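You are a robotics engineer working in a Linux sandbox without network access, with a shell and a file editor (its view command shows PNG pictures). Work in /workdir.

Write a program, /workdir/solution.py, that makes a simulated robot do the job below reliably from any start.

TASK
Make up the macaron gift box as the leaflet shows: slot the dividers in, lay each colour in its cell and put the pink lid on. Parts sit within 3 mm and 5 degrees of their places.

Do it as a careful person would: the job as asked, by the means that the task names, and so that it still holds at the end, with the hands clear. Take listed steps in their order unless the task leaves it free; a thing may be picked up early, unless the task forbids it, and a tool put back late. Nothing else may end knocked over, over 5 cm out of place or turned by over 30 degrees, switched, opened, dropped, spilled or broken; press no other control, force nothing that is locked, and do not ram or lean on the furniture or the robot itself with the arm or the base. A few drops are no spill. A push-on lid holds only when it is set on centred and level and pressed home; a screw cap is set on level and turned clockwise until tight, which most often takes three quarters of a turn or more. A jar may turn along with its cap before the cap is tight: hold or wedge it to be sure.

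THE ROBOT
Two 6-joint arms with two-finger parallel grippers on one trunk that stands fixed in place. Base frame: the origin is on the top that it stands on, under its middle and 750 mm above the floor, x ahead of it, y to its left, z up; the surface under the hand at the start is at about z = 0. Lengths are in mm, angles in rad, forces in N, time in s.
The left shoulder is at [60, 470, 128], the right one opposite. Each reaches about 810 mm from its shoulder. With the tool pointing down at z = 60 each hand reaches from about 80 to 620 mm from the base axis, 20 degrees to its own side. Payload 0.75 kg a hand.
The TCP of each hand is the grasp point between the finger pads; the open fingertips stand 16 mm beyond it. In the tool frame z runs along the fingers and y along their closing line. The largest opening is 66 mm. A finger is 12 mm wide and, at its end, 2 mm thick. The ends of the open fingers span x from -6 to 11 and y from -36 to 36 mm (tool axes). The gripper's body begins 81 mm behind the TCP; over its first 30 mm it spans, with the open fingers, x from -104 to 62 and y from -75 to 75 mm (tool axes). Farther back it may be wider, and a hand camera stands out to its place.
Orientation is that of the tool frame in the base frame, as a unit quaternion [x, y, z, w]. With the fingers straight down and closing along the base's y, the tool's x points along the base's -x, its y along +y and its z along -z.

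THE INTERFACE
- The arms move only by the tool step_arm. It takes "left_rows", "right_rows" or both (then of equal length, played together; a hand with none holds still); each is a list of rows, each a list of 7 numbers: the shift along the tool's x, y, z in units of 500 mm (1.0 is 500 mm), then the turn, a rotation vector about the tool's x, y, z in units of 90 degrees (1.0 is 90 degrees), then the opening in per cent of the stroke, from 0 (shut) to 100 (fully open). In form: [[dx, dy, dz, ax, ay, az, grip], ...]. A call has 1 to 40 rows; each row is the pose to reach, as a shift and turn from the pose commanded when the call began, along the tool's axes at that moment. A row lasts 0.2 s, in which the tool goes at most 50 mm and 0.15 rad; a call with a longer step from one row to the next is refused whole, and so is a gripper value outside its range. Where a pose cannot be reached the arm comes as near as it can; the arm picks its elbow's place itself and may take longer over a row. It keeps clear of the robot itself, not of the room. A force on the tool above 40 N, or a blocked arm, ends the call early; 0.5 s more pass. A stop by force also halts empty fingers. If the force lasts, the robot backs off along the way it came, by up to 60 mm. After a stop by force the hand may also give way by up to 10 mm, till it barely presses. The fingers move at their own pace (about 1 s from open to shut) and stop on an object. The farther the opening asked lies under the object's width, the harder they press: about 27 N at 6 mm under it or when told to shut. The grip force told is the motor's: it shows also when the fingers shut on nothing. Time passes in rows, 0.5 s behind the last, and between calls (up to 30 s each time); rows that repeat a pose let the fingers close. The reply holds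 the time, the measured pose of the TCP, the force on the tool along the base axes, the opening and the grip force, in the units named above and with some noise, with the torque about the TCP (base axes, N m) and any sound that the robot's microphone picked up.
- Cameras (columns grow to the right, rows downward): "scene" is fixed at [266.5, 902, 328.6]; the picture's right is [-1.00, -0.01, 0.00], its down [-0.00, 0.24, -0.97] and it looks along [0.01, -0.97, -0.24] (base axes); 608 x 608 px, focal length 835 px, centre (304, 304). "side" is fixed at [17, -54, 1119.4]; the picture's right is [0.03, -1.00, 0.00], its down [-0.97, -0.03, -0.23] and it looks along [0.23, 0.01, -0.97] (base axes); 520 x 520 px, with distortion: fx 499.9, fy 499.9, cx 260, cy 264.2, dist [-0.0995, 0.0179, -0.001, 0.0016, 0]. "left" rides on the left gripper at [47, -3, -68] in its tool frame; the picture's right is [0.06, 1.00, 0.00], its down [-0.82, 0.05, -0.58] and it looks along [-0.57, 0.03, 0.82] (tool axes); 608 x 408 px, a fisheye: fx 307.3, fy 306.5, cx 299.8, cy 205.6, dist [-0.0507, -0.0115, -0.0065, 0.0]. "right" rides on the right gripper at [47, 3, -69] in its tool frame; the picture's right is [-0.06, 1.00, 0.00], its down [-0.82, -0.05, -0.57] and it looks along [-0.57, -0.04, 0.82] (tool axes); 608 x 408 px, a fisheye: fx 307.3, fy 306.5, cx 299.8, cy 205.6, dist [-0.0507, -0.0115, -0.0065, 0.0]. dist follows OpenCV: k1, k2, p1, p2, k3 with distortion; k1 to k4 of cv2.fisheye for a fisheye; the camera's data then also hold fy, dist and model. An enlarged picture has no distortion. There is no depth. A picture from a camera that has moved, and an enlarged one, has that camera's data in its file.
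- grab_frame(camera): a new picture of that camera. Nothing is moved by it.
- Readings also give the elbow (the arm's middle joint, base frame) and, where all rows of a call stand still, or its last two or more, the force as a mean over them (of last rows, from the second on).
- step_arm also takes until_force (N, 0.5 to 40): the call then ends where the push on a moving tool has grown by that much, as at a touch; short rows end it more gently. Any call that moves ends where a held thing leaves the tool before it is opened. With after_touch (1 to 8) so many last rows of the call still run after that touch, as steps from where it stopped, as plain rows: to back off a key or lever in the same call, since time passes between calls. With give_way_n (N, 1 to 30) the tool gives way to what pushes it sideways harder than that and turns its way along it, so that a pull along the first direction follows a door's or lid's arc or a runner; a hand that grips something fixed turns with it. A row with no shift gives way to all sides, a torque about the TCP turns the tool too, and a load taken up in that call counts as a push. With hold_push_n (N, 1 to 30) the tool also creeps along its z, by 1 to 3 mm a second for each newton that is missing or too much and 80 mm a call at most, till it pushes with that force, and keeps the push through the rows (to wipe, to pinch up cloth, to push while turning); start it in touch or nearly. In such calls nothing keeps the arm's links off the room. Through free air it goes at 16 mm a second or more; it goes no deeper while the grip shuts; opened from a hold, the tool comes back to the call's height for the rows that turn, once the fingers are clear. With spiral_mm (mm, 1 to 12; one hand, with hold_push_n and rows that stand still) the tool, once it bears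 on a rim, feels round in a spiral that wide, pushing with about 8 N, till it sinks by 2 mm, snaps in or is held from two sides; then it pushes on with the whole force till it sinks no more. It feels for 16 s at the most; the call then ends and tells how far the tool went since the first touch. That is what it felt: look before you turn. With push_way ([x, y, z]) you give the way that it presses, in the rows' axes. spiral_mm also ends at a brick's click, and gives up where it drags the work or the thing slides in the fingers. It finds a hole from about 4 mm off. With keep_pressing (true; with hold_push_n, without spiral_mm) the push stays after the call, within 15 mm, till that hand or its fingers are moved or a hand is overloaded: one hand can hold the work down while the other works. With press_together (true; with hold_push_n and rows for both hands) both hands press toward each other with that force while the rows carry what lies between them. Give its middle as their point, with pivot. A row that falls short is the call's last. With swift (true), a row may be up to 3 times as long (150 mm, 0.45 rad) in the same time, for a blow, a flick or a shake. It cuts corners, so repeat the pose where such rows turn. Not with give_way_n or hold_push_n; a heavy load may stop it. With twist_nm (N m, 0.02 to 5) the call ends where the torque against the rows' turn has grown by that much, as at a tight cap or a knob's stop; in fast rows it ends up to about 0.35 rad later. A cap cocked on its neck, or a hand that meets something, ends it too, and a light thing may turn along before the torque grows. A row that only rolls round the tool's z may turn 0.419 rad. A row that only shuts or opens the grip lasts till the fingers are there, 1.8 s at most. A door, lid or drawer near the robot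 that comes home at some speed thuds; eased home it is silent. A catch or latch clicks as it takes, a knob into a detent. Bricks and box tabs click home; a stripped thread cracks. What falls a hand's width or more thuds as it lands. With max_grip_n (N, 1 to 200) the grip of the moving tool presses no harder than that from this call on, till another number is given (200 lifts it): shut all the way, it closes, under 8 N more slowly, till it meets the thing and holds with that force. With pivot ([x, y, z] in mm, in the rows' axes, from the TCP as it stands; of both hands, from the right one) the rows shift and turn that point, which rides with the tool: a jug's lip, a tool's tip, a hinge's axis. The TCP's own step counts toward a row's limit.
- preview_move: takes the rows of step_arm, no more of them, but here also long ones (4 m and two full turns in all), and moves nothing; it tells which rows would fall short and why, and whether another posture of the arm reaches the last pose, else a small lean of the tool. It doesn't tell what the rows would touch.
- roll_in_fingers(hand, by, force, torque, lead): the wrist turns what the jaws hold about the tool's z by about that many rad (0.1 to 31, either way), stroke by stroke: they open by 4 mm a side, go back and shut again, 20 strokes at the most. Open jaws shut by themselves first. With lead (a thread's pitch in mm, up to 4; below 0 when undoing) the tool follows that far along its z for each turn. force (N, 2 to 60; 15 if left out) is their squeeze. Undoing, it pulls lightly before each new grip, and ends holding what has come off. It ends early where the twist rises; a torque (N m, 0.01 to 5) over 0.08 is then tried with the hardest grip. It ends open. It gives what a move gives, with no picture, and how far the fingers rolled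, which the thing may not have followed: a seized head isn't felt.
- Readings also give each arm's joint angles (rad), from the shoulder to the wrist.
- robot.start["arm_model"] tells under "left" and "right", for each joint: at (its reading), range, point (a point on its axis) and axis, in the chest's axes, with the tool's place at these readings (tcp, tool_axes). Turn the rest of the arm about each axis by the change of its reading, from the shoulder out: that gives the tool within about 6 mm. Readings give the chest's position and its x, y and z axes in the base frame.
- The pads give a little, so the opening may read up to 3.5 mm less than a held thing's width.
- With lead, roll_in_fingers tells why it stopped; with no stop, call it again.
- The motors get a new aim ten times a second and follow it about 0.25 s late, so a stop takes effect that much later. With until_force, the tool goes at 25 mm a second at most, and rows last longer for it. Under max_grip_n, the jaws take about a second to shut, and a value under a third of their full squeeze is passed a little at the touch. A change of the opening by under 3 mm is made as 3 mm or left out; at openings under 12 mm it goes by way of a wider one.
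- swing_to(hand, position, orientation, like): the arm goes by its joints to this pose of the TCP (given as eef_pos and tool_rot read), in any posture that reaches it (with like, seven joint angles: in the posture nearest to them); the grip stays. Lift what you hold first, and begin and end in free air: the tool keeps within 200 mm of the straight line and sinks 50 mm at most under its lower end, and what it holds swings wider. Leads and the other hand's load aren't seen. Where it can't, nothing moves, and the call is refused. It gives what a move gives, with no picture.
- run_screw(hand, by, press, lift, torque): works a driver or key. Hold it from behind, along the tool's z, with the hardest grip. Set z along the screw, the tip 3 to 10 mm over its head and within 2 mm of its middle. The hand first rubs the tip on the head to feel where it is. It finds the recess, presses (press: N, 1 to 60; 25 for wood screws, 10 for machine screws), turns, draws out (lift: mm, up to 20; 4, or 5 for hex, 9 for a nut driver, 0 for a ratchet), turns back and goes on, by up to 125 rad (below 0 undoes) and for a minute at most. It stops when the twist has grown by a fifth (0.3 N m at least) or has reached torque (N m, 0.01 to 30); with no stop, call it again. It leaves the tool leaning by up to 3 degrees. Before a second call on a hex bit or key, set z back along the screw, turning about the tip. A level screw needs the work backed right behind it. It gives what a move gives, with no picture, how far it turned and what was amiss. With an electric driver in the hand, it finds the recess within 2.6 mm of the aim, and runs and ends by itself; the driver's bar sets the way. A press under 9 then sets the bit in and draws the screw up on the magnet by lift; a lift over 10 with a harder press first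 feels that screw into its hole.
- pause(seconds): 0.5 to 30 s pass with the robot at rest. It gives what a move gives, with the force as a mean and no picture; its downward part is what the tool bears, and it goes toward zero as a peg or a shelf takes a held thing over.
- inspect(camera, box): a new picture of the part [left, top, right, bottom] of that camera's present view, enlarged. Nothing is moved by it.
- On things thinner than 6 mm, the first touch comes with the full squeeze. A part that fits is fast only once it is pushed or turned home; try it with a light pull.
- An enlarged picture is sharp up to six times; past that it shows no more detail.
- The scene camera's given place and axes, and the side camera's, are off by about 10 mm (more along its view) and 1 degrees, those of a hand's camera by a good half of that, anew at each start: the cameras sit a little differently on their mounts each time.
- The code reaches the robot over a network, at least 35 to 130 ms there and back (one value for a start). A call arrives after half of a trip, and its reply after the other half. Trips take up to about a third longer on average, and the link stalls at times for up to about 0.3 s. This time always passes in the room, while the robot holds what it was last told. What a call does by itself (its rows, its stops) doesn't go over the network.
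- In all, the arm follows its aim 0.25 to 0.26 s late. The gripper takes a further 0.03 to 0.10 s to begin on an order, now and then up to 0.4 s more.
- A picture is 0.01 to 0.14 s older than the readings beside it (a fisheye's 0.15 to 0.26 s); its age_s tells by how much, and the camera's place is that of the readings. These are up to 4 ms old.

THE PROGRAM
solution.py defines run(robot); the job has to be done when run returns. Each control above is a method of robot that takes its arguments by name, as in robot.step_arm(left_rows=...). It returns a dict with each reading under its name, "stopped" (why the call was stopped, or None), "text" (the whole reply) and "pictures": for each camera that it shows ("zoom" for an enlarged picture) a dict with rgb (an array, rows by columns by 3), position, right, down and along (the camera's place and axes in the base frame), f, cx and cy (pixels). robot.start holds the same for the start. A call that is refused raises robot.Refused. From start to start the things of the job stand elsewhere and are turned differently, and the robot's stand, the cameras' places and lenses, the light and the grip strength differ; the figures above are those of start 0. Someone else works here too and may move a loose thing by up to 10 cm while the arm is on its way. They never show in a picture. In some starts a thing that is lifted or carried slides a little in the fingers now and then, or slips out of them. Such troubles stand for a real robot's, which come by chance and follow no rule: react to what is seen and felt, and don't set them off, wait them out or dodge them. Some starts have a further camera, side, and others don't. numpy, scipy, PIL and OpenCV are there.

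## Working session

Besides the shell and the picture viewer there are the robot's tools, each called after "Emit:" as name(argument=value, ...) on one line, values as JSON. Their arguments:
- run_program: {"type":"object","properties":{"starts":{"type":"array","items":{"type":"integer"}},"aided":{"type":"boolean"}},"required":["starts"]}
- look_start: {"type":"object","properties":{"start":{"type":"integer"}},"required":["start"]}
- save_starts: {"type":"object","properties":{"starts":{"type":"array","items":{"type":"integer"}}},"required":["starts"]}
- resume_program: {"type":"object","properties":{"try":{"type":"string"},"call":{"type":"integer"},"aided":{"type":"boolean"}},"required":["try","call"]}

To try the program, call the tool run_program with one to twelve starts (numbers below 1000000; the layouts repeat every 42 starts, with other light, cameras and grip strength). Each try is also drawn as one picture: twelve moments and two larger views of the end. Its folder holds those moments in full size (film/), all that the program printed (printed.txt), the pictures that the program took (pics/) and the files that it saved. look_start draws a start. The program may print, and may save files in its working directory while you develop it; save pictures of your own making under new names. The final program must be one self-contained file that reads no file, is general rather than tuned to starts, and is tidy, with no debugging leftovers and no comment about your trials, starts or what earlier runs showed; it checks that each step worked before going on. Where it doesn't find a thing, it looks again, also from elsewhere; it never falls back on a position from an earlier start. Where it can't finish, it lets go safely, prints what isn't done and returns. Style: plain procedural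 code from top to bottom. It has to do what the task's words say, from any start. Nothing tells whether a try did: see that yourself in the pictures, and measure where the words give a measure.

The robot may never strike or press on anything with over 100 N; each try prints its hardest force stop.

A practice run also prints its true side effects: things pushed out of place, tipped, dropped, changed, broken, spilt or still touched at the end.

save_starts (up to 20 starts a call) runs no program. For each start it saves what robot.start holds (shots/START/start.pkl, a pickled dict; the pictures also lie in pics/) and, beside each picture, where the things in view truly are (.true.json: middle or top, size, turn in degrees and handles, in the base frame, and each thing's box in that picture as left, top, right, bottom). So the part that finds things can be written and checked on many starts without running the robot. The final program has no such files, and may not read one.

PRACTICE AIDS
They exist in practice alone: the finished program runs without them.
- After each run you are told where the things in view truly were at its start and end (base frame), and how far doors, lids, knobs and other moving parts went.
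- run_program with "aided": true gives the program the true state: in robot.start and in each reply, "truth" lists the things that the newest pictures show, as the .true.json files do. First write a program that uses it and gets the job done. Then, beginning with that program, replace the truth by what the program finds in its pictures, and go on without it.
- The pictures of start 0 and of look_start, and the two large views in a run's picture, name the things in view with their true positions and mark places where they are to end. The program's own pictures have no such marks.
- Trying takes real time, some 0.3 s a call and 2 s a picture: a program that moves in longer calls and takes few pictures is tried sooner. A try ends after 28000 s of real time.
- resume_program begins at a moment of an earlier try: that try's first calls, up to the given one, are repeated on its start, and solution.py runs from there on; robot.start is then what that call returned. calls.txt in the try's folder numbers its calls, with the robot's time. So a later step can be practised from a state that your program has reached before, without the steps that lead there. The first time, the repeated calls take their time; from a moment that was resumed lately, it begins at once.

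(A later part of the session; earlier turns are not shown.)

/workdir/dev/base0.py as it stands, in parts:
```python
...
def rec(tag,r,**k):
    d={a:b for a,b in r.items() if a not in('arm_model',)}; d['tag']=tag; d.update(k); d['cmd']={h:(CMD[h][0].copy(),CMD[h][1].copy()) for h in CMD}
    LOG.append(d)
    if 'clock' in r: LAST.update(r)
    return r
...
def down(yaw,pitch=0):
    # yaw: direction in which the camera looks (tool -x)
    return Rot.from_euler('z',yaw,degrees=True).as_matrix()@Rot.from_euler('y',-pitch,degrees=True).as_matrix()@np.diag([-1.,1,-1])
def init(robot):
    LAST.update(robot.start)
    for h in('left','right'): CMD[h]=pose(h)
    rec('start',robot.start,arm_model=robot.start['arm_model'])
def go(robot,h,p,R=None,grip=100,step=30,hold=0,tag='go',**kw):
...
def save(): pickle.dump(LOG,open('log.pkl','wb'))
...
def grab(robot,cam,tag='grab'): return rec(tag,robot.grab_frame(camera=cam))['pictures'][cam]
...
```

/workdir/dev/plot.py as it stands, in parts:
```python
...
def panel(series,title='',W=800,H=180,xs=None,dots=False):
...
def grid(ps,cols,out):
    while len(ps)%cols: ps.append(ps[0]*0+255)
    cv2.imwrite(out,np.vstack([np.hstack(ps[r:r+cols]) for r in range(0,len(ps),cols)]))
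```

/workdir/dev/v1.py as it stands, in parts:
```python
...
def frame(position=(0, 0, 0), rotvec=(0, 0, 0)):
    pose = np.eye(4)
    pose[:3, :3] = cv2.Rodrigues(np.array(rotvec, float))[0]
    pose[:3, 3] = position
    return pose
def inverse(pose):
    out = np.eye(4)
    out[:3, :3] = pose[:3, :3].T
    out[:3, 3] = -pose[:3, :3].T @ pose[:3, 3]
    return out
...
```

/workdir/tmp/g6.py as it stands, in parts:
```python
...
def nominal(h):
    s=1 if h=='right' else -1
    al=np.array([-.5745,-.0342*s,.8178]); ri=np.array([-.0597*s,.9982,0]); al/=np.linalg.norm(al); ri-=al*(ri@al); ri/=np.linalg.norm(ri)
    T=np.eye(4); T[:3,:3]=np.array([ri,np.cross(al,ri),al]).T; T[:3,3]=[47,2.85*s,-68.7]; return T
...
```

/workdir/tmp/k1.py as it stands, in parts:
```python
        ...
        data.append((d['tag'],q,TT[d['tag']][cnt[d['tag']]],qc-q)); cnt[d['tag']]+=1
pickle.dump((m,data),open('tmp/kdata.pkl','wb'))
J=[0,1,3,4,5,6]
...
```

```bash
cd /workdir; cat > tmp/k2.py <<'E'
import sys; sys.path.insert(0,'dev'); sys.path.insert(0,'tmp')
from calib import *; from kin import *
from g6 import nominal
m,data=pickle.load(open('tmp/kdata.pkl','rb')); del data[25]
names=['box','lid','rack']; B0={'box':[252,-35,-50],'lid':[478,-359,115],'rack':[240,-328.5,-86]}
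J=[0,1,3,4,5,6]
def grav(q):
    P,R,Jc=fk(m,q,True); return Jc[2]/500
def run(use):
    def res(x,full=False):
        r=[]
        for tag,q,T,lag in data:
            k=names.index(tag); b=np.array(B0[tag])+x[3*k:3*k+3]
            B=frame([b[0],b[1],0],[0,0,np.radians(b[2])])
            dq=np.zeros(7); dq[J]=np.radians(x[9:15])
            if 'g' in use: dq[J]+=np.radians(x[21:27])*grav(q)[J]
            if 'b' in use: dq[J]+=np.radians(x[27:33])*np.sign(lag[J])
            if 's' in use: dq[J]+=np.radians(x[33:39])*(q-m['at'])[J]
            P,R=fk(m,q+dq); Tt=np.eye(4); Tt[:3,:3]=R; Tt[:3,3]=P
            C=Tt@nominal('right')@frame(x[15:18],np.radians(x[18:21]))
            Ct=B@inverse(T); 
            E=B@inverse(T)@inverse(C)  # error seen at object
            e=np.r_[(C@T)[:3,3]-B[:3,3],np.degrees(Rotation.from_matrix(Ct[:3,:3]@C[:3,:3].T).as_rotvec())*3]
            r.append(e)
        if full: return np.array(r)
        return np.r_[np.ravel(r),x[:9]/.4*.5,x[9:15]/3*.5,x[15:18]/5*.5,x[18:21]/.7*.5,x[21:]/2*.5]
    s=least_squares(res,np.zeros(39)); x=s.x; r=res(x,True)
    print(use,'rms',r.std(0)); print(' obj',x[:9],'\n off',x[9:15],'\n mount',x[15:21],'\n grav',x[21:27],'\n back',x[27:33],'\n scale',x[33:]); return r
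for u in('','g','b','s'): run(u)
print(run('gb'))
E
python3 tmp/k2.py
```

```text
 rms [0.46 0.62 1.16 0.44 0.43 0.18]
 obj [-2.49 -1.54  0.12 -2.24 -2.48  0.34 -2.06 -1.77  0.05] 
 off [ 0.7   0.18 -0.57 -2.79  1.65  0.5 ] 
 mount [ 2.53 -1.43 11.61  0.07 -0.12 -0.1 ] 
 grav [0. 0. 0. 0. 0. 0.] 
 back [0. 0. 0. 0. 0. 0.] 
 scale [0. 0. 0. 0. 0. 0.]
g rms [0.42 0.62 0.65 0.57 0.76 0.22]
 obj [-2.02 -0.23  0.26 -1.   -2.25  0.49 -1.36 -1.39  0.19] 
 off [ 0.68  1.49 -1.17 -2.78  1.63  0.35] 
 mount [ 2.31 -0.9  11.08 -0.03 -0.12 -0.1 ] 
 grav [ 0.    1.14 -0.48 -0.6  -0.73  0.  ] 
 back [0. 0. 0. 0. 0. 0.] 
 scale [0. 0. 0. 0. 0. 0.]
b rms [0.42 0.65 1.12 0.43 0.43 0.22]
 obj [-2.45 -1.34  0.14 -2.18 -2.48  0.33 -1.94 -1.75  0.02] 
 off [ 0.68  0.2  -0.6  -2.77  1.7   0.48] 
 mount [ 2.55 -1.55 11.76  0.06 -0.13 -0.11] 
 grav [-0.  0. -0.  0. -0.  0.] 
 back [ 0.01 -0.01  0.06  0.03  0.    0.04] 
 scale [0. 0. 0. 0. 0. 0.]
s rms [0.4  0.49 0.7  0.51 0.73 0.39]
 obj [-0.29 -0.25  0.03 -0.91 -0.55  0.75 -1.46 -1.19  0.25] 
 off [ 0.58  0.51 -1.27 -2.8   1.87  0.27] 
 mount [ 2.34 -1.39 10.92 -0.04 -0.11 -0.11] 
 grav [-0.  0. -0.  0.  0.  0.] 
 back [ 0. -0. -0. -0. -0.  0.] 
 scale [-0.5  -0.51  0.18 -0.41  0.26 -0.09]
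gb rms [0.42 0.62 0.65 0.58 0.69 0.23]
 obj [-2.16 -0.16  0.26 -0.97 -2.35  0.46 -1.26 -1.48  0.16] 
 off [ 0.68  1.52 -1.17 -2.77  1.63  0.35] 
 mount [ 2.34 -0.91 11.04 -0.04 -0.12 -0.11] 
 grav [ 0.    1.16 -0.48 -0.3  -0.44  0.  ] 
 back [ 0.01 -0.02 -0.    0.05 -0.01  0.04] 
 scale [0. 0. 0. 0. 0. 0.]
[[-0.57 -0.59 -0.41 -1.22  0.89 -0.18]
 [-0.43 -1.33 -0.41 -1.12  0.99 -0.22]
 [-0.2   0.07 -1.2  -0.19  1.14 -0.05]
 [-0.51 -0.43 -1.1  -0.41  1.1   0.25]
 [ 0.01  0.31 -0.57 -0.54  0.72 -0.17]
 [ 0.47  0.63 -0.92  0.21  0.78  0.27]
 [-1.16  1.09  0.37  0.95  0.76  0.74]
 [ 0.34  0.93 -1.1  -0.18  0.55 -0.09]
 [-0.43  0.29 -0.45 -0.22  1.12 -0.1 ]
 [ 0.5   0.59  0.19 -0.79  0.83  0.02]
 [-0.44 -0.91 -0.23 -0.96  1.48 -0.27]
 [-0.96 -0.9  -0.22 -1.3   1.54 -0.33]
 [-0.66 -0.5   0.73 -0.59  0.65  0.05]
 [-0.65 -1.02  0.7  -0.98  0.99  0.02]
 [-0.05 -0.61  0.39 -0.89  0.28  0.16]
 [ 0.15 -0.38  0.46 -0.65  0.02 -0.02]
 [ 0.24 -0.48  0.07 -0.91 -0.1  -0.03]
 [ 0.08 -0.03  0.01 -1.29 -0.57 -0.54]
 [-0.15 -0.05  0.13 -0.49  0.11 -0.02]
 [-0.47 -0.6   0.58 -0.73  0.52  0.13]
 [-0.78 -0.01  0.46  0.22 -0.59 -0.04]
 [-0.36  0.01  0.6   0.56 -0.01  0.02]
 [-0.33 -0.44  0.72  0.14 -0.74 -0.27]
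 [-0.48 -0.29  0.57  0.32 -0.44  0.16]
 [ 0.06 -1.4   1.2  -0.67 -1.07  0.09]
 [-0.07 -0.18 -0.68 -0.46  0.18 -0.04]]
```

```bash
cd /workdir; cat dev/base0.py > solution.py; cat >> solution.py <<'E'
def run(robot):
    init(robot)
    go(robot,'left',[250,330,230],down(0))
    h='right'
    a=np.radians(111); ex=np.array([np.cos(a),np.sin(a),0]); ey=np.array([-ex[1],ex[0],0]); B=np.array([445,-43,0.]); ez=np.array([0,0,1.])
    G=B+ey*50.5-ex*20
    go(robot,h,G+150*ez,down(111),grip=50,hold=3); grab(robot,h)
    r=go(robot,h,G+38*ez,down(111),grip=50,hold=3,step=15); grab(robot,h); print(r['right_eef_pos'],r['right_force'])
    r=go(robot,h,G+38*ez,down(111),grip=0,hold=6); grab(robot,h); print(r['right_finger_gap'],r['right_force'])
    r=go(robot,h,G+85*ez,down(111),grip=0,hold=3,step=10); grab(robot,h); grab(robot,'scene'); print(r['right_finger_gap'],r['right_force'])
    G2=np.array([210,-20,0.])
    r=go(robot,h,G2+85*ez,down(70),grip=0,hold=3,step=15); grab(robot,h); grab(robot,'scene'); print(r['right_finger_gap'],r['right_force'])
    r=go(robot,h,G2+38*ez,down(70),grip=0,hold=3,step=8); grab(robot,h); print(r['right_finger_gap'],r['right_force'])
    r=go(robot,h,G2+38*ez,down(70),grip=50,hold=5); grab(robot,h)
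    r=go(robot,h,G2+150*ez,down(70),grip=50,hold=2); grab(robot,h)
    save()
E
```

```text
(no output)
```

Emit:
run_program(starts=[1])

```text
start 1: the program ran to its end; ended at 26 s after 19 calls; force stops 0; side effects: none; picture: runs/007_start1/film.png
truly, at the start (base frame, mm): gift box middle [445.0, -43.0, 13.0], turned 111.0 degrees; long divider middle [316.0, -350.0, 20.0], turned -80.0 degrees; short divider middle [221.0, -367.0, 20.0], turned -80.0 degrees; short divider middle [253.0, -362.0, 20.0], turned -80.0 degrees; short divider middle [284.0, -356.0, 20.0], turned -80.0 degrees; red macaron middle [303.0, 245.0, 17.0], turned -95.0 degrees; orange macaron middle [370.0, 167.0, 17.0], turned -58.0 degrees; blue macaron middle [237.0, 324.0, 17.0], turned -21.0 degrees; beige macaron middle [225.0, 178.0, 17.0], turned 16.0 degrees; blue macaron middle [298.0, 173.0, 17.0], turned -84.0 degrees; beige macaron middle [309.0, 318.0, 17.0], turned -47.0 degrees; red macaron middle [376.0, 240.0, 17.0], turned -10.0 degrees; orange macaron middle [231.0, 251.0, 17.0], turned 27.0 degrees; gift box lid middle [450.0, -351.0, 26.0], turned -80.0 degrees; square tray middle [303.0, 245.0, 6.0], turned -95.0 degrees; black macaron middle [382.0, 312.0, 17.0], turned -95.0 degrees
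truly, at the end (base frame, mm): gift box middle [445.0, -43.0, 13.0], turned 111.0 degrees; long divider middle [316.0, -350.0, 20.0], turned -80.0 degrees; short divider middle [221.0, -367.0, 20.0], turned -80.0 degrees; short divider middle [253.0, -362.0, 20.0], turned -80.0 degrees; short divider middle [284.0, -356.0, 20.0], turned -80.0 degrees; red macaron middle [303.0, 245.0, 17.0], turned -95.0 degrees; orange macaron middle [370.0, 167.0, 17.0], turned -58.0 degrees; blue macaron middle [237.0, 324.0, 17.0], turned -21.0 degrees; beige macaron middle [225.0, 178.0, 17.0], turned 16.0 degrees; blue macaron middle [298.0, 173.0, 17.0], turned -84.0 degrees; beige macaron middle [309.0, 318.0, 17.0], turned -47.0 degrees; red macaron middle [376.0, 240.0, 17.0], turned -10.0 degrees; orange macaron middle [231.0, 251.0, 17.0], turned 27.0 degrees; gift box lid middle [450.0, -351.0, 26.0], turned -80.0 degrees; square tray middle [303.0, 245.0, 6.0], turned -95.0 degrees; black macaron middle [382.0, 312.0, 17.0], turned -95.0 degrees
[406.1, -76.4, 43.9] [0.0, 1.2, 1.2]
0.0 [0.0, -0.4, 0.2]
0.0 [-0.7, 0.3, -1.6]
0.0 [1.7, 4.2, -1.0]
0.0 [0.7, 1.1, 0.5]
```

```bash
cd /workdir; ls runs/007_start1/pics; cat tmp/m.py; python3 tmp/m.py tmp/a.png 2 608 runs/007_start1/pics/*[1-9]_right.png
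```

```text
000_left.json
000_left.png
000_right.json
000_right.png
000_scene.json
000_scene.png
000_side.json
000_side.png
004_right.json
004_right.png
006_right.json
006_right.png
009_right.json
009_right.png
011_right.json
011_right.png
012_scene.json
012_scene.png
014_right.json
014_right.png
015_scene.json
015_scene.png
017_right.json
017_right.png
019_right.json
019_right.png
022_right.json
022_right.png
import sys,cv2,numpy as np
# usage: m.py out cols size files...
out=sys.argv[1]; cols=int(sys.argv[2]); S=int(sys.argv[3])
ims=[]
for f in sys.argv[4:]:
    im=cv2.imread(f)
    k=S/im.shape[1]
    im=cv2.resize(im,None,fx=k,fy=k,interpolation=cv2.INTER_AREA if k<1 else cv2.INTER_CUBIC)
    cv2.putText(im,f.split('/')[-1][:-4],(5,18),0,0.55,(0,255,255),2)
    ims.append(im)
h=max(i.shape[0] for i in ims); w=max(i.shape[1] for i in ims)
ims=[cv2.copyMakeBorder(i,0,h-i.shape[0],0,w-i.shape[1],0) for i in ims]
while len(ims)%cols: ims.append(ims[0]*0)
cv2.imwrite(out,np.vstack([np.hstack(ims[r:r+cols]) for r in range(0,len(ims),cols)]))
```

View /workdir/tmp/a.png

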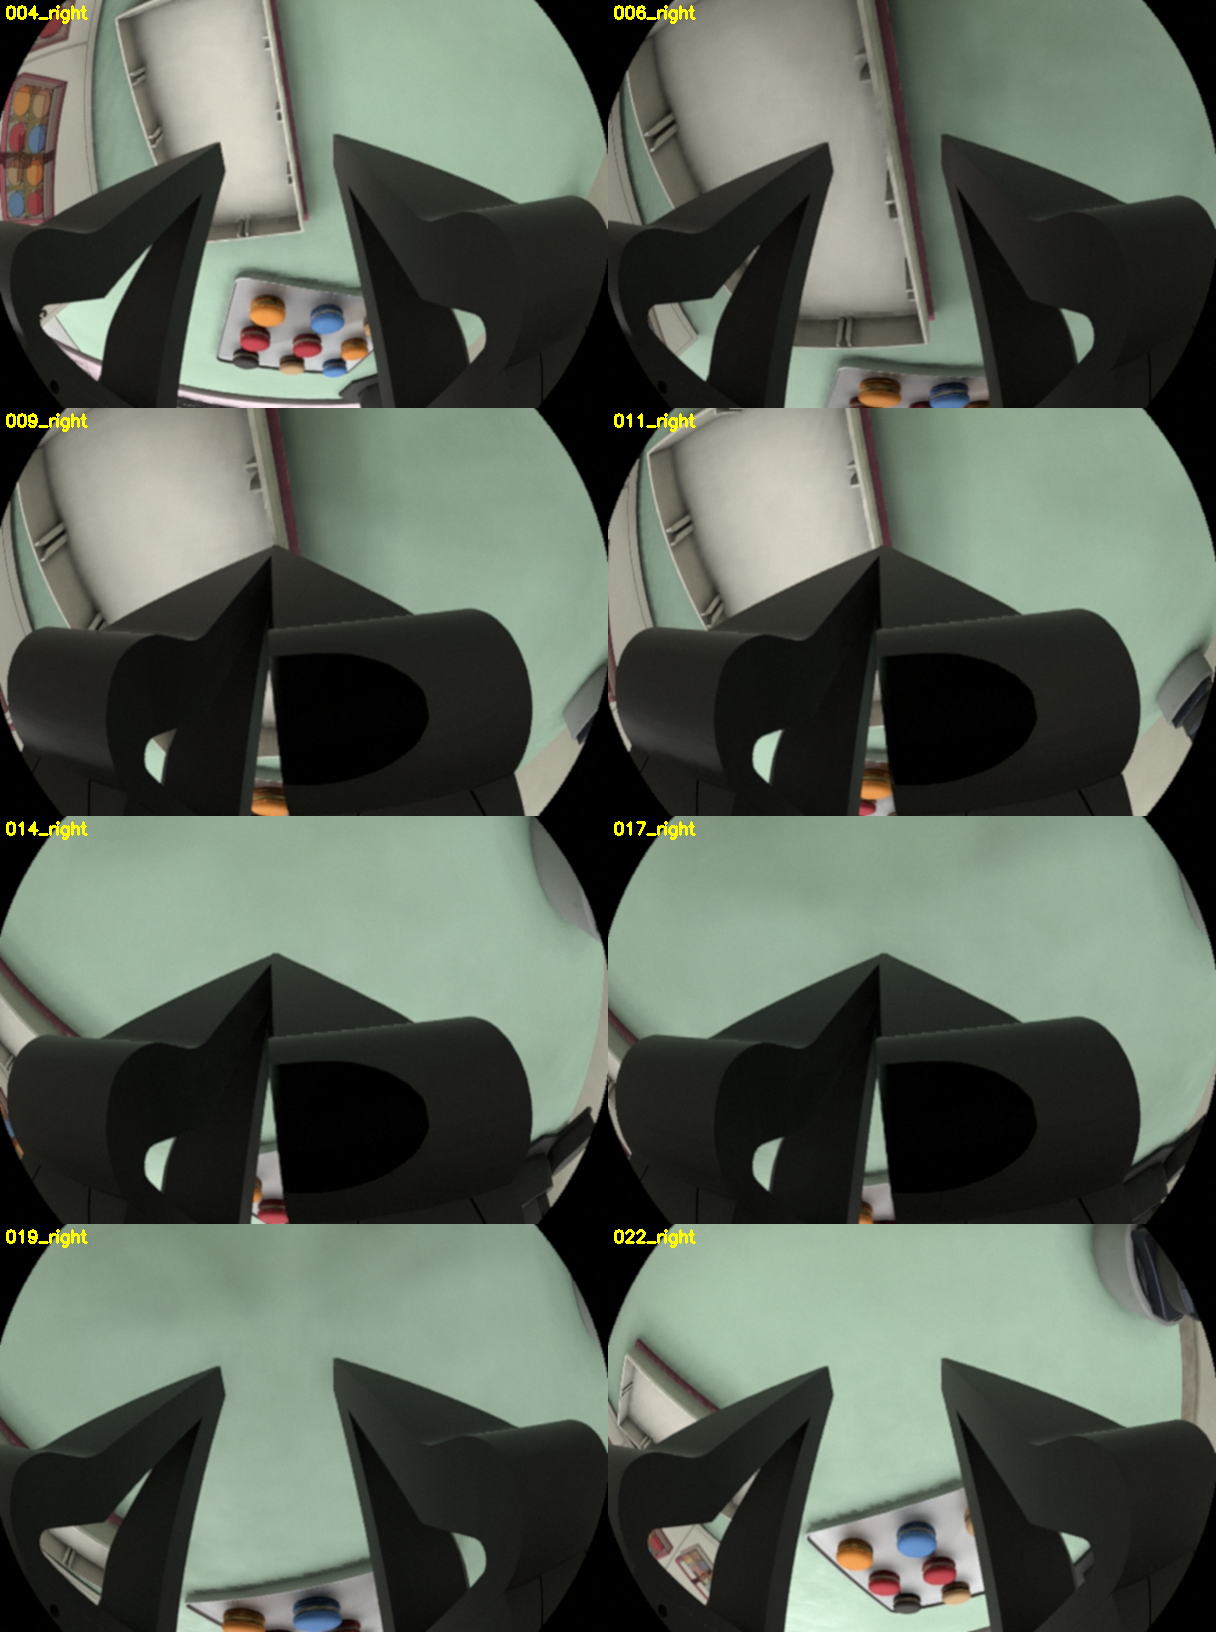

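```bash
cd /workdir; sed -i 's/G+38\*ez/G+20*ez/g; s/G2+38\*ez/G2+22*ez/g' solution.py
```

```text
(no output)
```

Emit:
run_program(starts=[1])

```text
start 1: the program ran to its end; ended at 27 s after 19 calls; force stops 0; side effects: none; picture: runs/008_start1/film.png
truly, at the start (base frame, mm): gift box middle [445.0, -43.0, 13.0], turned 111.0 degrees; long divider middle [316.0, -350.0, 20.0], turned -80.0 degrees; short divider middle [221.0, -367.0, 20.0], turned -80.0 degrees; short divider middle [253.0, -362.0, 20.0], turned -80.0 degrees; short divider middle [284.0, -356.0, 20.0], turned -80.0 degrees; red macaron middle [303.0, 245.0, 17.0], turned -95.0 degrees; orange macaron middle [370.0, 167.0, 17.0], turned -58.0 degrees; blue macaron middle [237.0, 324.0, 17.0], turned -21.0 degrees; beige macaron middle [225.0, 178.0, 17.0], turned 16.0 degrees; blue macaron middle [298.0, 173.0, 17.0], turned -84.0 degrees; beige macaron middle [309.0, 318.0, 17.0], turned -47.0 degrees; red macaron middle [376.0, 240.0, 17.0], turned -10.0 degrees; orange macaron middle [231.0, 251.0, 17.0], turned 27.0 degrees; gift box lid middle [450.0, -351.0, 26.0], turned -80.0 degrees; square tray middle [303.0, 245.0, 6.0], turned -95.0 degrees; black macaron middle [382.0, 312.0, 17.0], turned -95.0 degrees
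truly, at the end (base frame, mm): gift box middle [271.0, -24.0, 13.0], turned 65.0 degrees; long divider middle [316.0, -350.0, 20.0], turned -80.0 degrees; short divider middle [221.0, -367.0, 20.0], turned -80.0 degrees; short divider middle [253.0, -362.0, 20.0], turned -80.0 degrees; short divider middle [284.0, -356.0, 20.0], turned -80.0 degrees; red macaron middle [303.0, 245.0, 17.0], turned -95.0 degrees; orange macaron middle [370.0, 167.0, 17.0], turned -58.0 degrees; blue macaron middle [237.0, 324.0, 17.0], turned -21.0 degrees; beige macaron middle [225.0, 178.0, 17.0], turned 16.0 degrees; blue macaron middle [298.0, 173.0, 17.0], turned -84.0 degrees; beige macaron middle [309.0, 318.0, 17.0], turned -47.0 degrees; red macaron middle [376.0, 240.0, 17.0], turned -10.0 degrees; orange macaron middle [231.0, 251.0, 17.0], turned 27.0 degrees; gift box lid middle [450.0, -351.0, 26.0], turned -80.0 degrees; square tray middle [303.0, 245.0, 6.0], turned -95.0 degrees; black macaron middle [382.0, 312.0, 17.0], turned -95.0 degrees
[406.1, -76.5, 26.2] [0.0, 1.2, 1.1]
2.1 [1.0, 0.5, 4.8]
2.0 [-0.5, -0.7, -2.6]
2.0 [1.8, 4.5, -1.4]
2.0 [0.0, 0.0, 1.7]
```

```bash
cd /workdir; python3 tmp/m.py tmp/a.png 3 500 runs/008_start1/pics/0{09,11,14,17,19,22}_right.png runs/008_start1/pics/0{12,15}_scene.png
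```

```text
[ WARN:0@0.055] global loadsave.cpp:275 findDecoder imread_('runs/008_start1/pics/019_right.png'): can't open/read file: check file path/integrity
Traceback (most recent call last):
  File "/workdir/tmp/m.py", line 7, in <module>
    k=S/im.shape[1]
        ^^^^^^^^
AttributeError: 'NoneType' object has no attribute 'shape'
```

View /workdir/tmp/a.png

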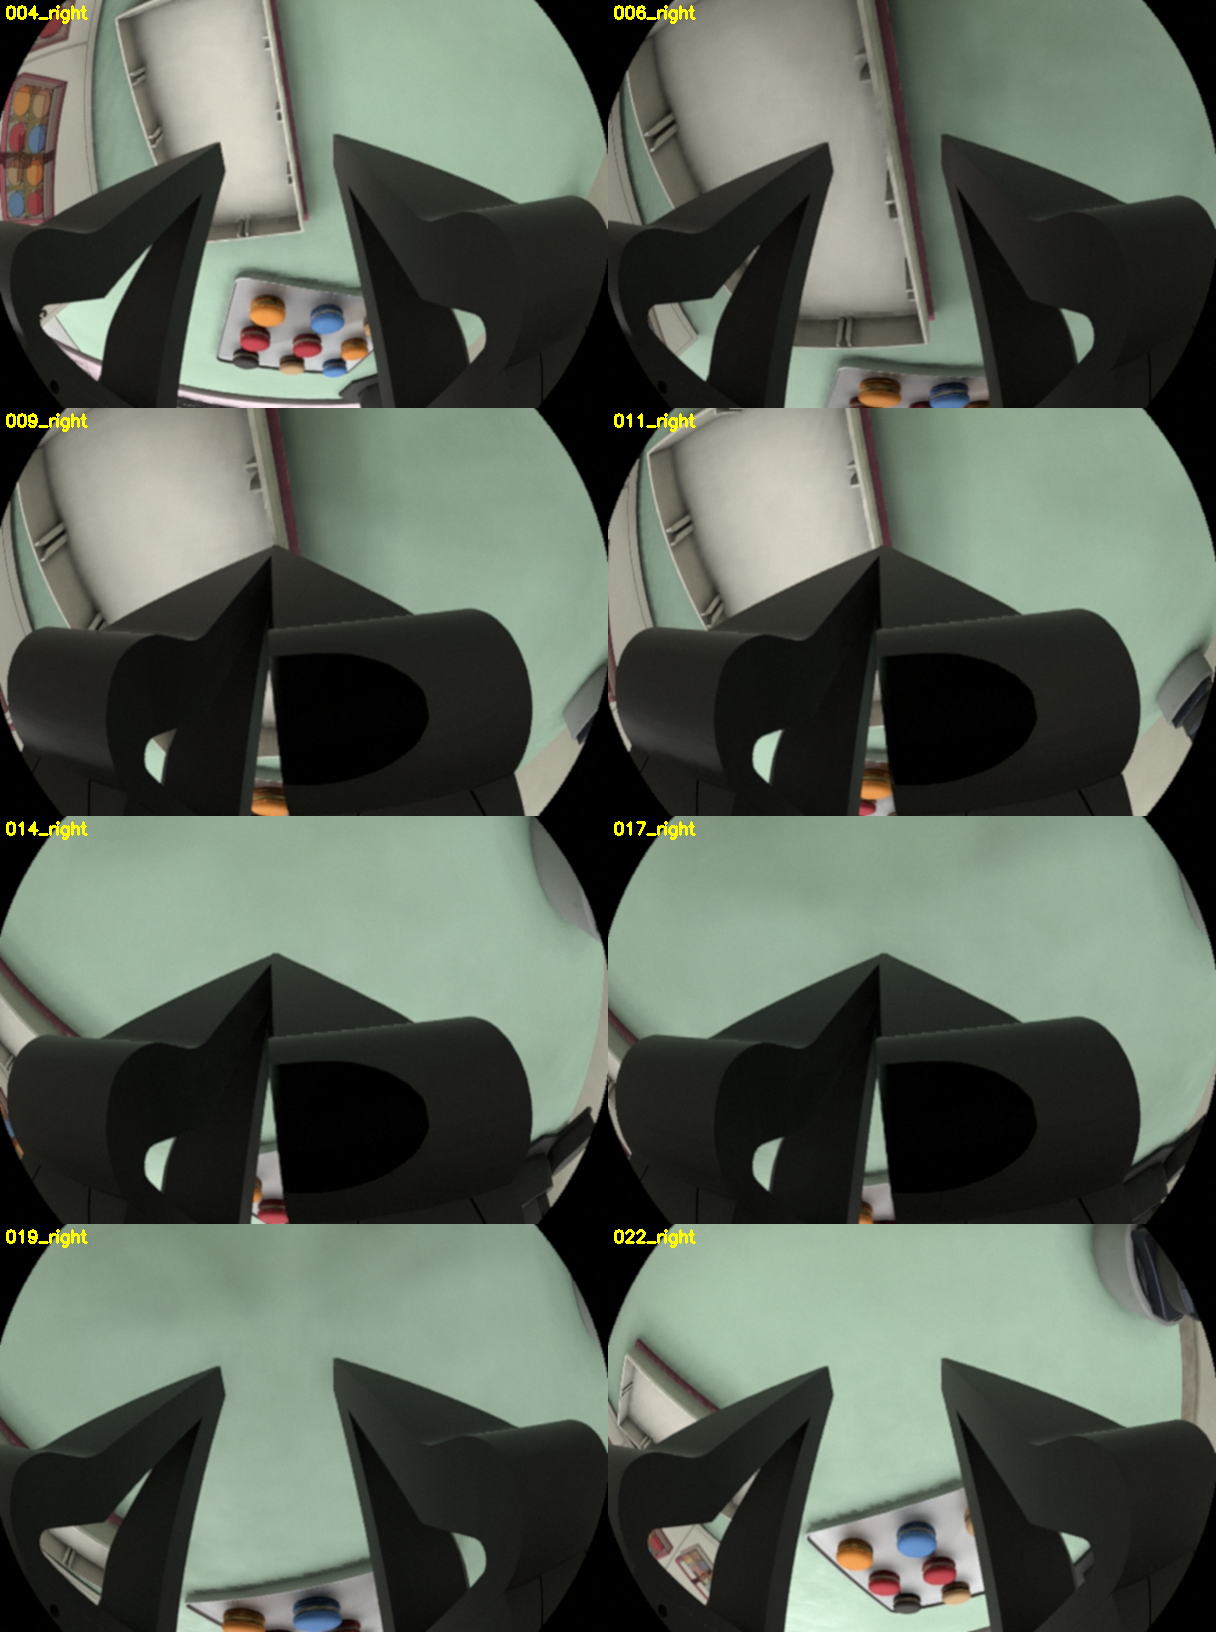

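```bash
cd /workdir; python3 tmp/m.py tmp/a.png 4 450 $(ls runs/008_start1/pics/*_right.png | tail -7) $(ls runs/008_start1/pics/*_scene.png | tail -1)
```

```text
(no output)
```

View /workdir/tmp/a.png

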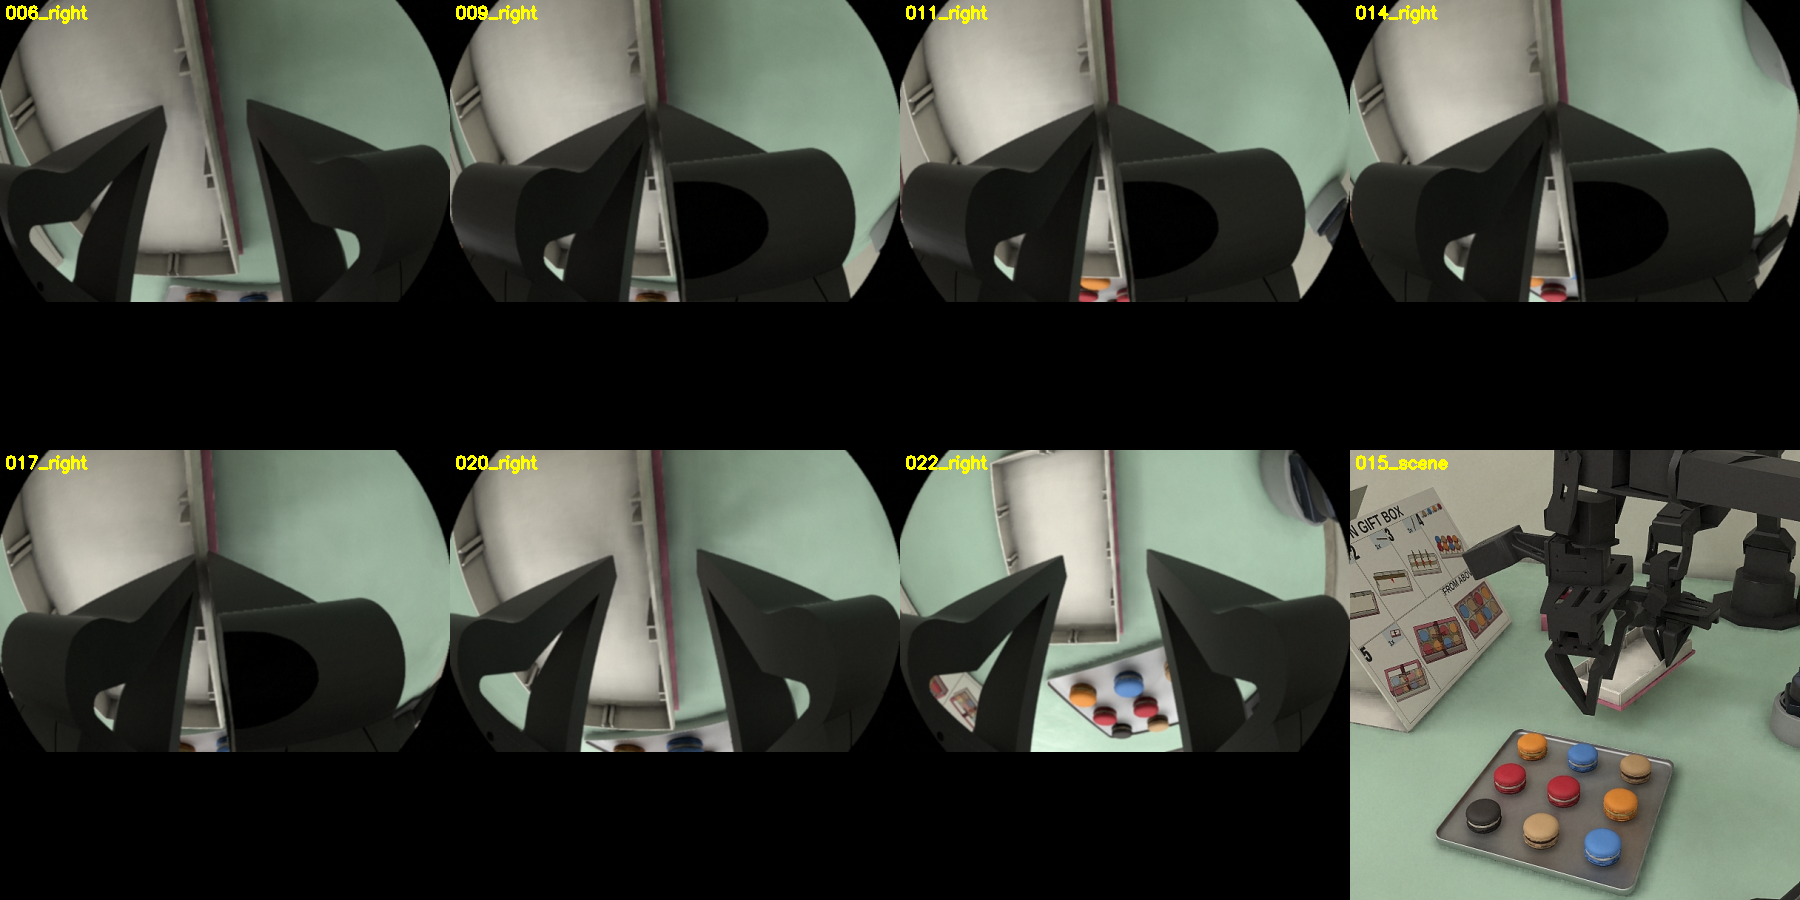

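```bash
cd /workdir; cat > tmp/h1.py <<'E'
import sys; sys.path.insert(0,'dev'); import pickle; from kin import *; from plot import *
np.set_printoptions(precision=1,suppress=True,linewidth=200)
J=[0,1,3,4,5,6]; ps=[]
for run,h in(('004_start0','right'),('006_start0','right'),('008_start1','right')):
    L=pickle.load(open(f'runs/{run}/log.pkl','rb')); m=L[0]['arm_model'][h]; Q=[];C=[]
    for d in L:
        if 'clock' not in d: continue
        q=ik(m,np.array(d[h+'_eef_pos']),Rot.from_quat(d[h+'_tool_rot']).as_matrix(),d[h+'_joint angles']); Q.append(q); C.append(ik(m,*d['cmd'][h],q))
    Q=np.array(Q);C=np.array(C); dq=np.diff(Q,axis=0)[:,J]*1e3; lag=(C-Q)[1:,J]*1e3
    for j in range(6): ps.append(panel([lag[:,j]],f'{run} j{J[j]}',W=300,H=220,xs=[np.arcsinh(dq[:,j])],dots=True))
    print(run,[ (d[h+'_finger_gap']) for d in L if 'clock' in d][:12])
grid(ps,6,'tmp/a.png')
print(L[0]['arm_model']['left']); print(L[2]['text'])
E
python3 tmp/h1.py
```

```text
004_start0 [66.1, 66.1, 66.1, 66.1, 66.1, 66.1, 66.1, 66.1, 66.1, 66.1, 66.1, 66.1]
006_start0 [66.1, 66.1, 66.1, 66.1, 66.1, 66.1, 66.1, 66.1, 66.1, 66.1, 66.1, 66.1]
008_start1 [66.0, 66.0, 33.0, 33.0, 2.1, 2.0, 2.0, 2.0, 33.0, 33.0]
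{'at': [0.86778, 0.08186, 0.0, 1.30079, 0.00052, 1.77901, 0.86394], 'range': [[-3.05433, 3.05433], [-1.81514, 1.22173], [0.0, 0.0], [0.03491, 3.10669], [-3.05433, 3.05433], [-1.8326, 2.19911], [-3.05433, 3.05433]], 'point': [[60.0, 470.0, -48.0], [60.0, 470.0, 0.0], [60.0, 470.0, 0.0], [114.2, 406.0, 294.2], [241.2, 256.1, 331.6], [304.7, 181.2, 350.3], [303.3, 182.7, 245.6]], 'axis': [[0.0, 0.0, -1.0], [0.7629, 0.6465, 0.0], [0.0, 0.0, 0.0], [0.7629, 0.6465, 0.0], [-0.6351, 0.7495, -0.1871], [0.763, 0.6464, -0.0005], [0.0133, -0.015, 0.9998]], 'slides': [False, False, False, False, False, False, False], 'tcp': [302.2, 184.2, 150.6], 'tool_axes': [[-0.9999, 0.0031, 0.0126], [0.0033, 0.9999, 0.0149], [-0.0125, 0.015, -0.9998]]}
clock: 6.5
left_eef_pos: [249.5, 326.1, 228.7]
left_tool_rot: [0.002, 1.0, -0.002, -0.003]
left_force: [2.1, -0.4, 0.5]
left_mean force: [1.38, -1.6, 1.15]
left_ft_torque: [0.06, 0.02, -0.02]
left_finger_gap: 66.0
left_grasp_force: 0.0
left_joint angles: [0.644, -0.4, 0.0, 1.967, 0.007, 1.576, 0.641]
left_elbow: [10.9, 507.1, 428.0]
right_eef_pos: [402.9, -79.2, 149.4]
right_tool_rot: [0.823, -0.568, 0.0, 0.002]
right_force: [-4.5, -4.7, -1.7]
right_mean force: [-4.5, -4.68, -1.84]
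right_ft_torque: [0.0, -0.07, -0.02]
right_finger_gap: 33.0
right_grasp_force: 0.1
right_joint angles: [0.85, 0.611, 0.0, 0.929, 0.0, 1.607, -1.082]
right_elbow: [206.0, -304.0, 340.1]
right joints allow a turn about the tool's z of: [4.014, -1.92]
chest position: [0.1, -0.1, 128.0]
chest axes: [[1.0, 0.0, 0.0], [0.0, 1.0, 0.0], [0.0, 0.0, 1.0]]
```

View /workdir/tmp/a.png

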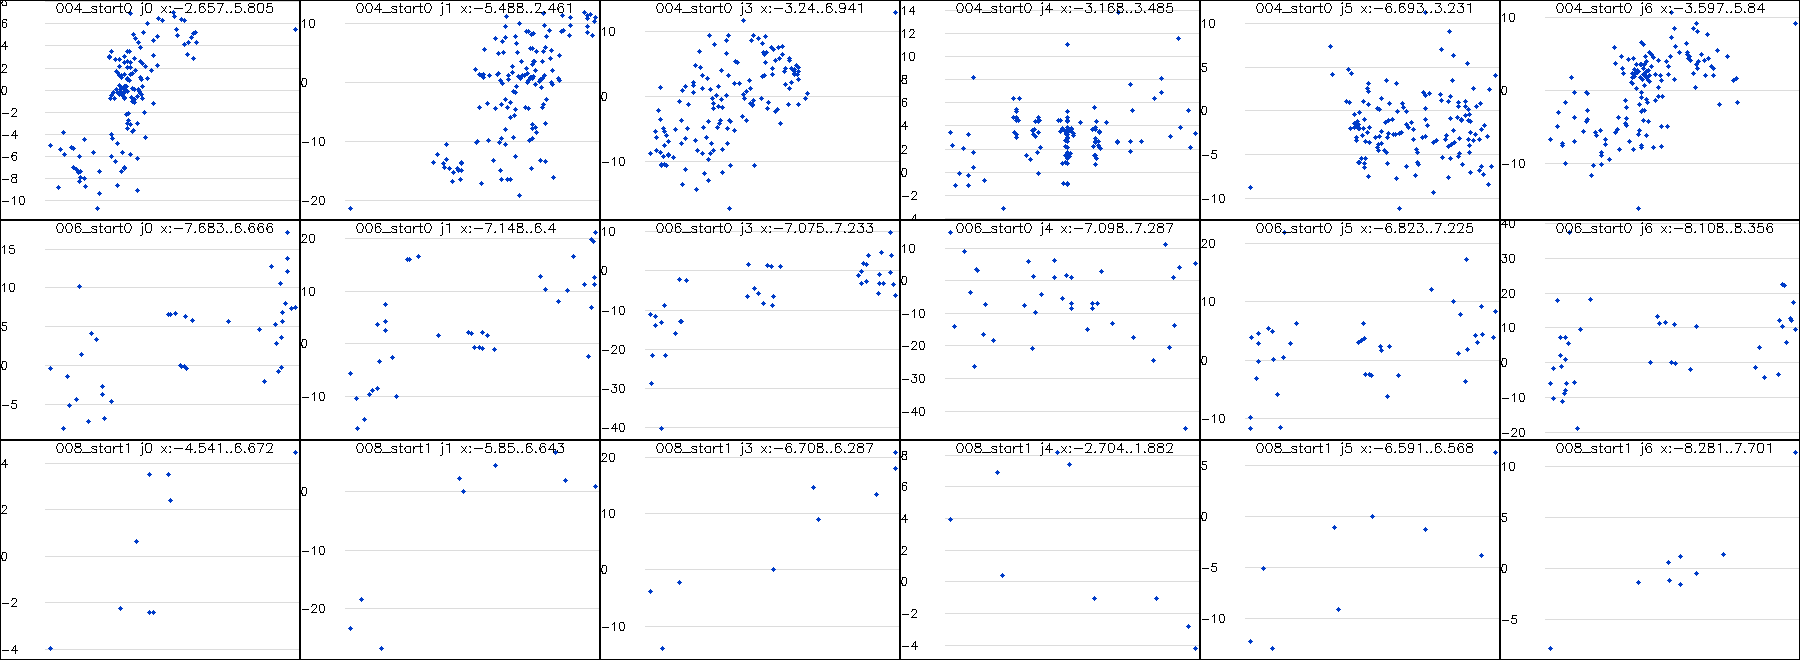

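```bash
cd /workdir; cat > tmp/h2.py <<'E'
import sys; sys.path.insert(0,'dev'); import pickle; from kin import *; from plot import *
J=[0,1,3,4,5,6]; ps=[]
run,h='004_start0','right'
L=pickle.load(open(f'runs/{run}/log.pkl','rb')); m=L[0]['arm_model'][h]; Q=[];C=[];tags=[];R=[]
for d in L:
    if 'clock' not in d: continue
    q=ik(m,np.array(d[h+'_eef_pos']),Rot.from_quat(d[h+'_tool_rot']).as_matrix(),d[h+'_joint angles']); Q.append(q); C.append(ik(m,*d['cmd'][h],q)); tags.append(d['tag']); R.append(d[h+'_joint angles'])
Q=np.array(Q);C=np.array(C);R=np.array(R)
import itertools; print([(k,len(list(g))) for k,g in itertools.groupby(tags)]); print([d['clock'] for d in L if 'clock' in d][:20])
s=slice(3,110)
for j in J: ps.append(panel([(C[s,j]-C[3,j])*1e3,(Q[s,j]-C[3,j])*1e3,(R[s,j]-C[3,j])*1e3],f'j{j} cmd, ik, read',W=900,H=260))
grid(ps,2,'tmp/a.png')
E
python3 tmp/h2.py; cat runs/004_start0/calls.txt | head -12; ls runs/004_start0
```

```text
[('start', 1), ('go', 2), ('ax0', 32), ('ax1', 32), ('ax2', 32), ('yaw', 24), ('pit', 24), ('pause', 4)]
[0.0, 2.0, 4.0, 4.8, 5.6, 6.3, 7.2, 8.0, 8.8, 9.6, 10.4, 11.2, 12.2, 13.0, 13.8, 14.6, 15.4, 16.2, 17.0, 17.8]
1 2.0 s step_arm
2 4.0 s step_arm
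3 4.8 s step_arm
4 5.6 s step_arm
5 6.3 s step_arm
6 7.2 s step_arm
7 8.0 s step_arm
8 8.8 s step_arm
9 9.6 s step_arm
10 10.4 s step_arm
11 11.2 s step_arm
12 12.2 s step_arm
calls.txt
film
film.png
log.pkl
pics
printed.txt
solution.py
```

View /workdir/tmp/a.png

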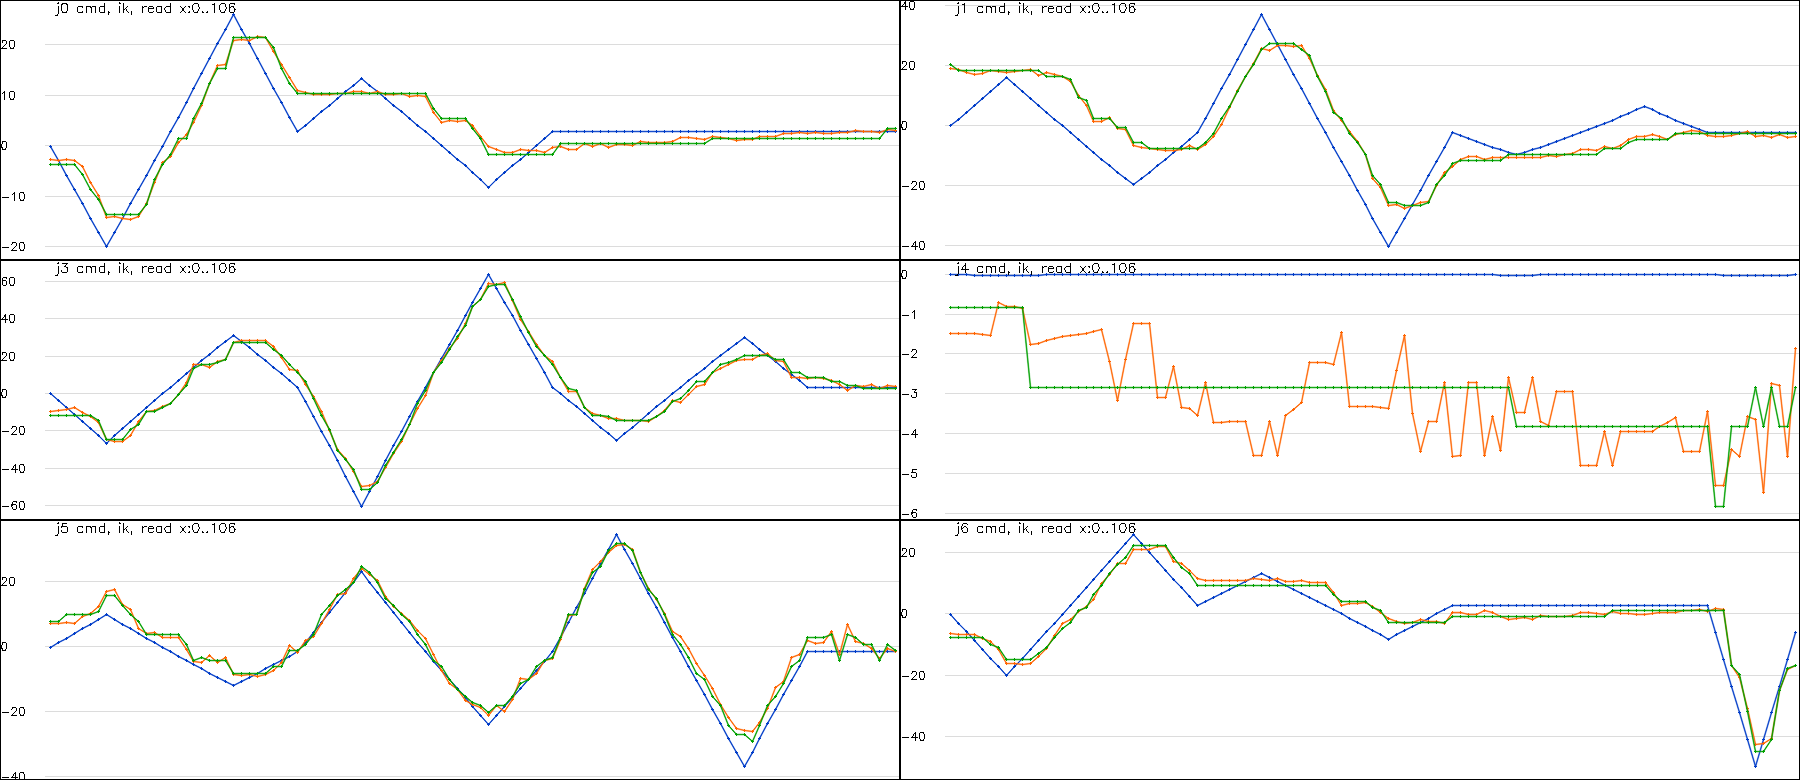

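```bash
cd /workdir; cat > tmp/h3.py <<'E'
import sys; sys.path.insert(0,'dev'); import pickle; from kin import *; from plot import *
J=[0,1,3,4,5,6]; ps=[]
run,h='006_start0','right'
L=pickle.load(open(f'runs/{run}/log.pkl','rb')); m=L[0]['arm_model'][h]
L=[d for d in L if 'clock' in d]
meas=lambda d:(np.array(d[h+'_eef_pos']),Rot.from_quat(d[h+'_tool_rot']).as_matrix())
for mode in('cmd','meas','measshift'):
    p,R=meas(L[0]); Q=[];C=[]
    for a,b in zip(L,L[1:]):
        p0,R0=a['cmd'][h]; p1,R1=b['cmd'][h]; d=R0.T@(p1-p0); w=Rot.from_matrix(R0.T@R1).as_rotvec()
        A=R if mode=='cmd' else meas(a)[1]
        p=p+A@d; R=Rot.from_rotvec((R if mode=='measshift' else A)@w).as_matrix()@R
        q=ik(m,*meas(b),b[h+'_joint angles']); Q.append(q); C.append(ik(m,p,R,q))
    Q=np.array(Q);C=np.array(C); dq=np.diff(Q,axis=0)[:,J]*1e3; lag=(C-Q)[1:,J]*1e3
    for j in range(6): ps.append(panel([lag[:,j]],f'{mode} j{J[j]}',W=300,H=220,xs=[np.arcsinh(dq[:,j])],dots=True))
grid(ps,6,'tmp/a.png')
E
python3 tmp/h3.py
cat dev/base0.py > solution.py; cat >> solution.py <<'E'
def run(robot):
    init(robot); h='right'
    P=np.array([300,-150,120.])
    go(robot,h,P,down(0),hold=3)
    for k in range(12): go(robot,h,P,tag='zero')
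    for k in range(12): go(robot,h,P+[1e-2*(k%2),0,0],tag='tiny')
    for hold in(0,4):
        for k in range(12):
            go(robot,h,P+[15,15,30],tag='away'); go(robot,h,P,tag='back%d'%hold,hold=hold,step=10)
    for k in range(10):
        go(robot,h,P+[100,100,100],down(60),tag='away'); go(robot,h,P,down(0),tag='far',hold=2)
    for k in range(4): rec('pause',robot.pause(seconds=0.5*2**k))
    save()
E
```

```text
(no output)
```

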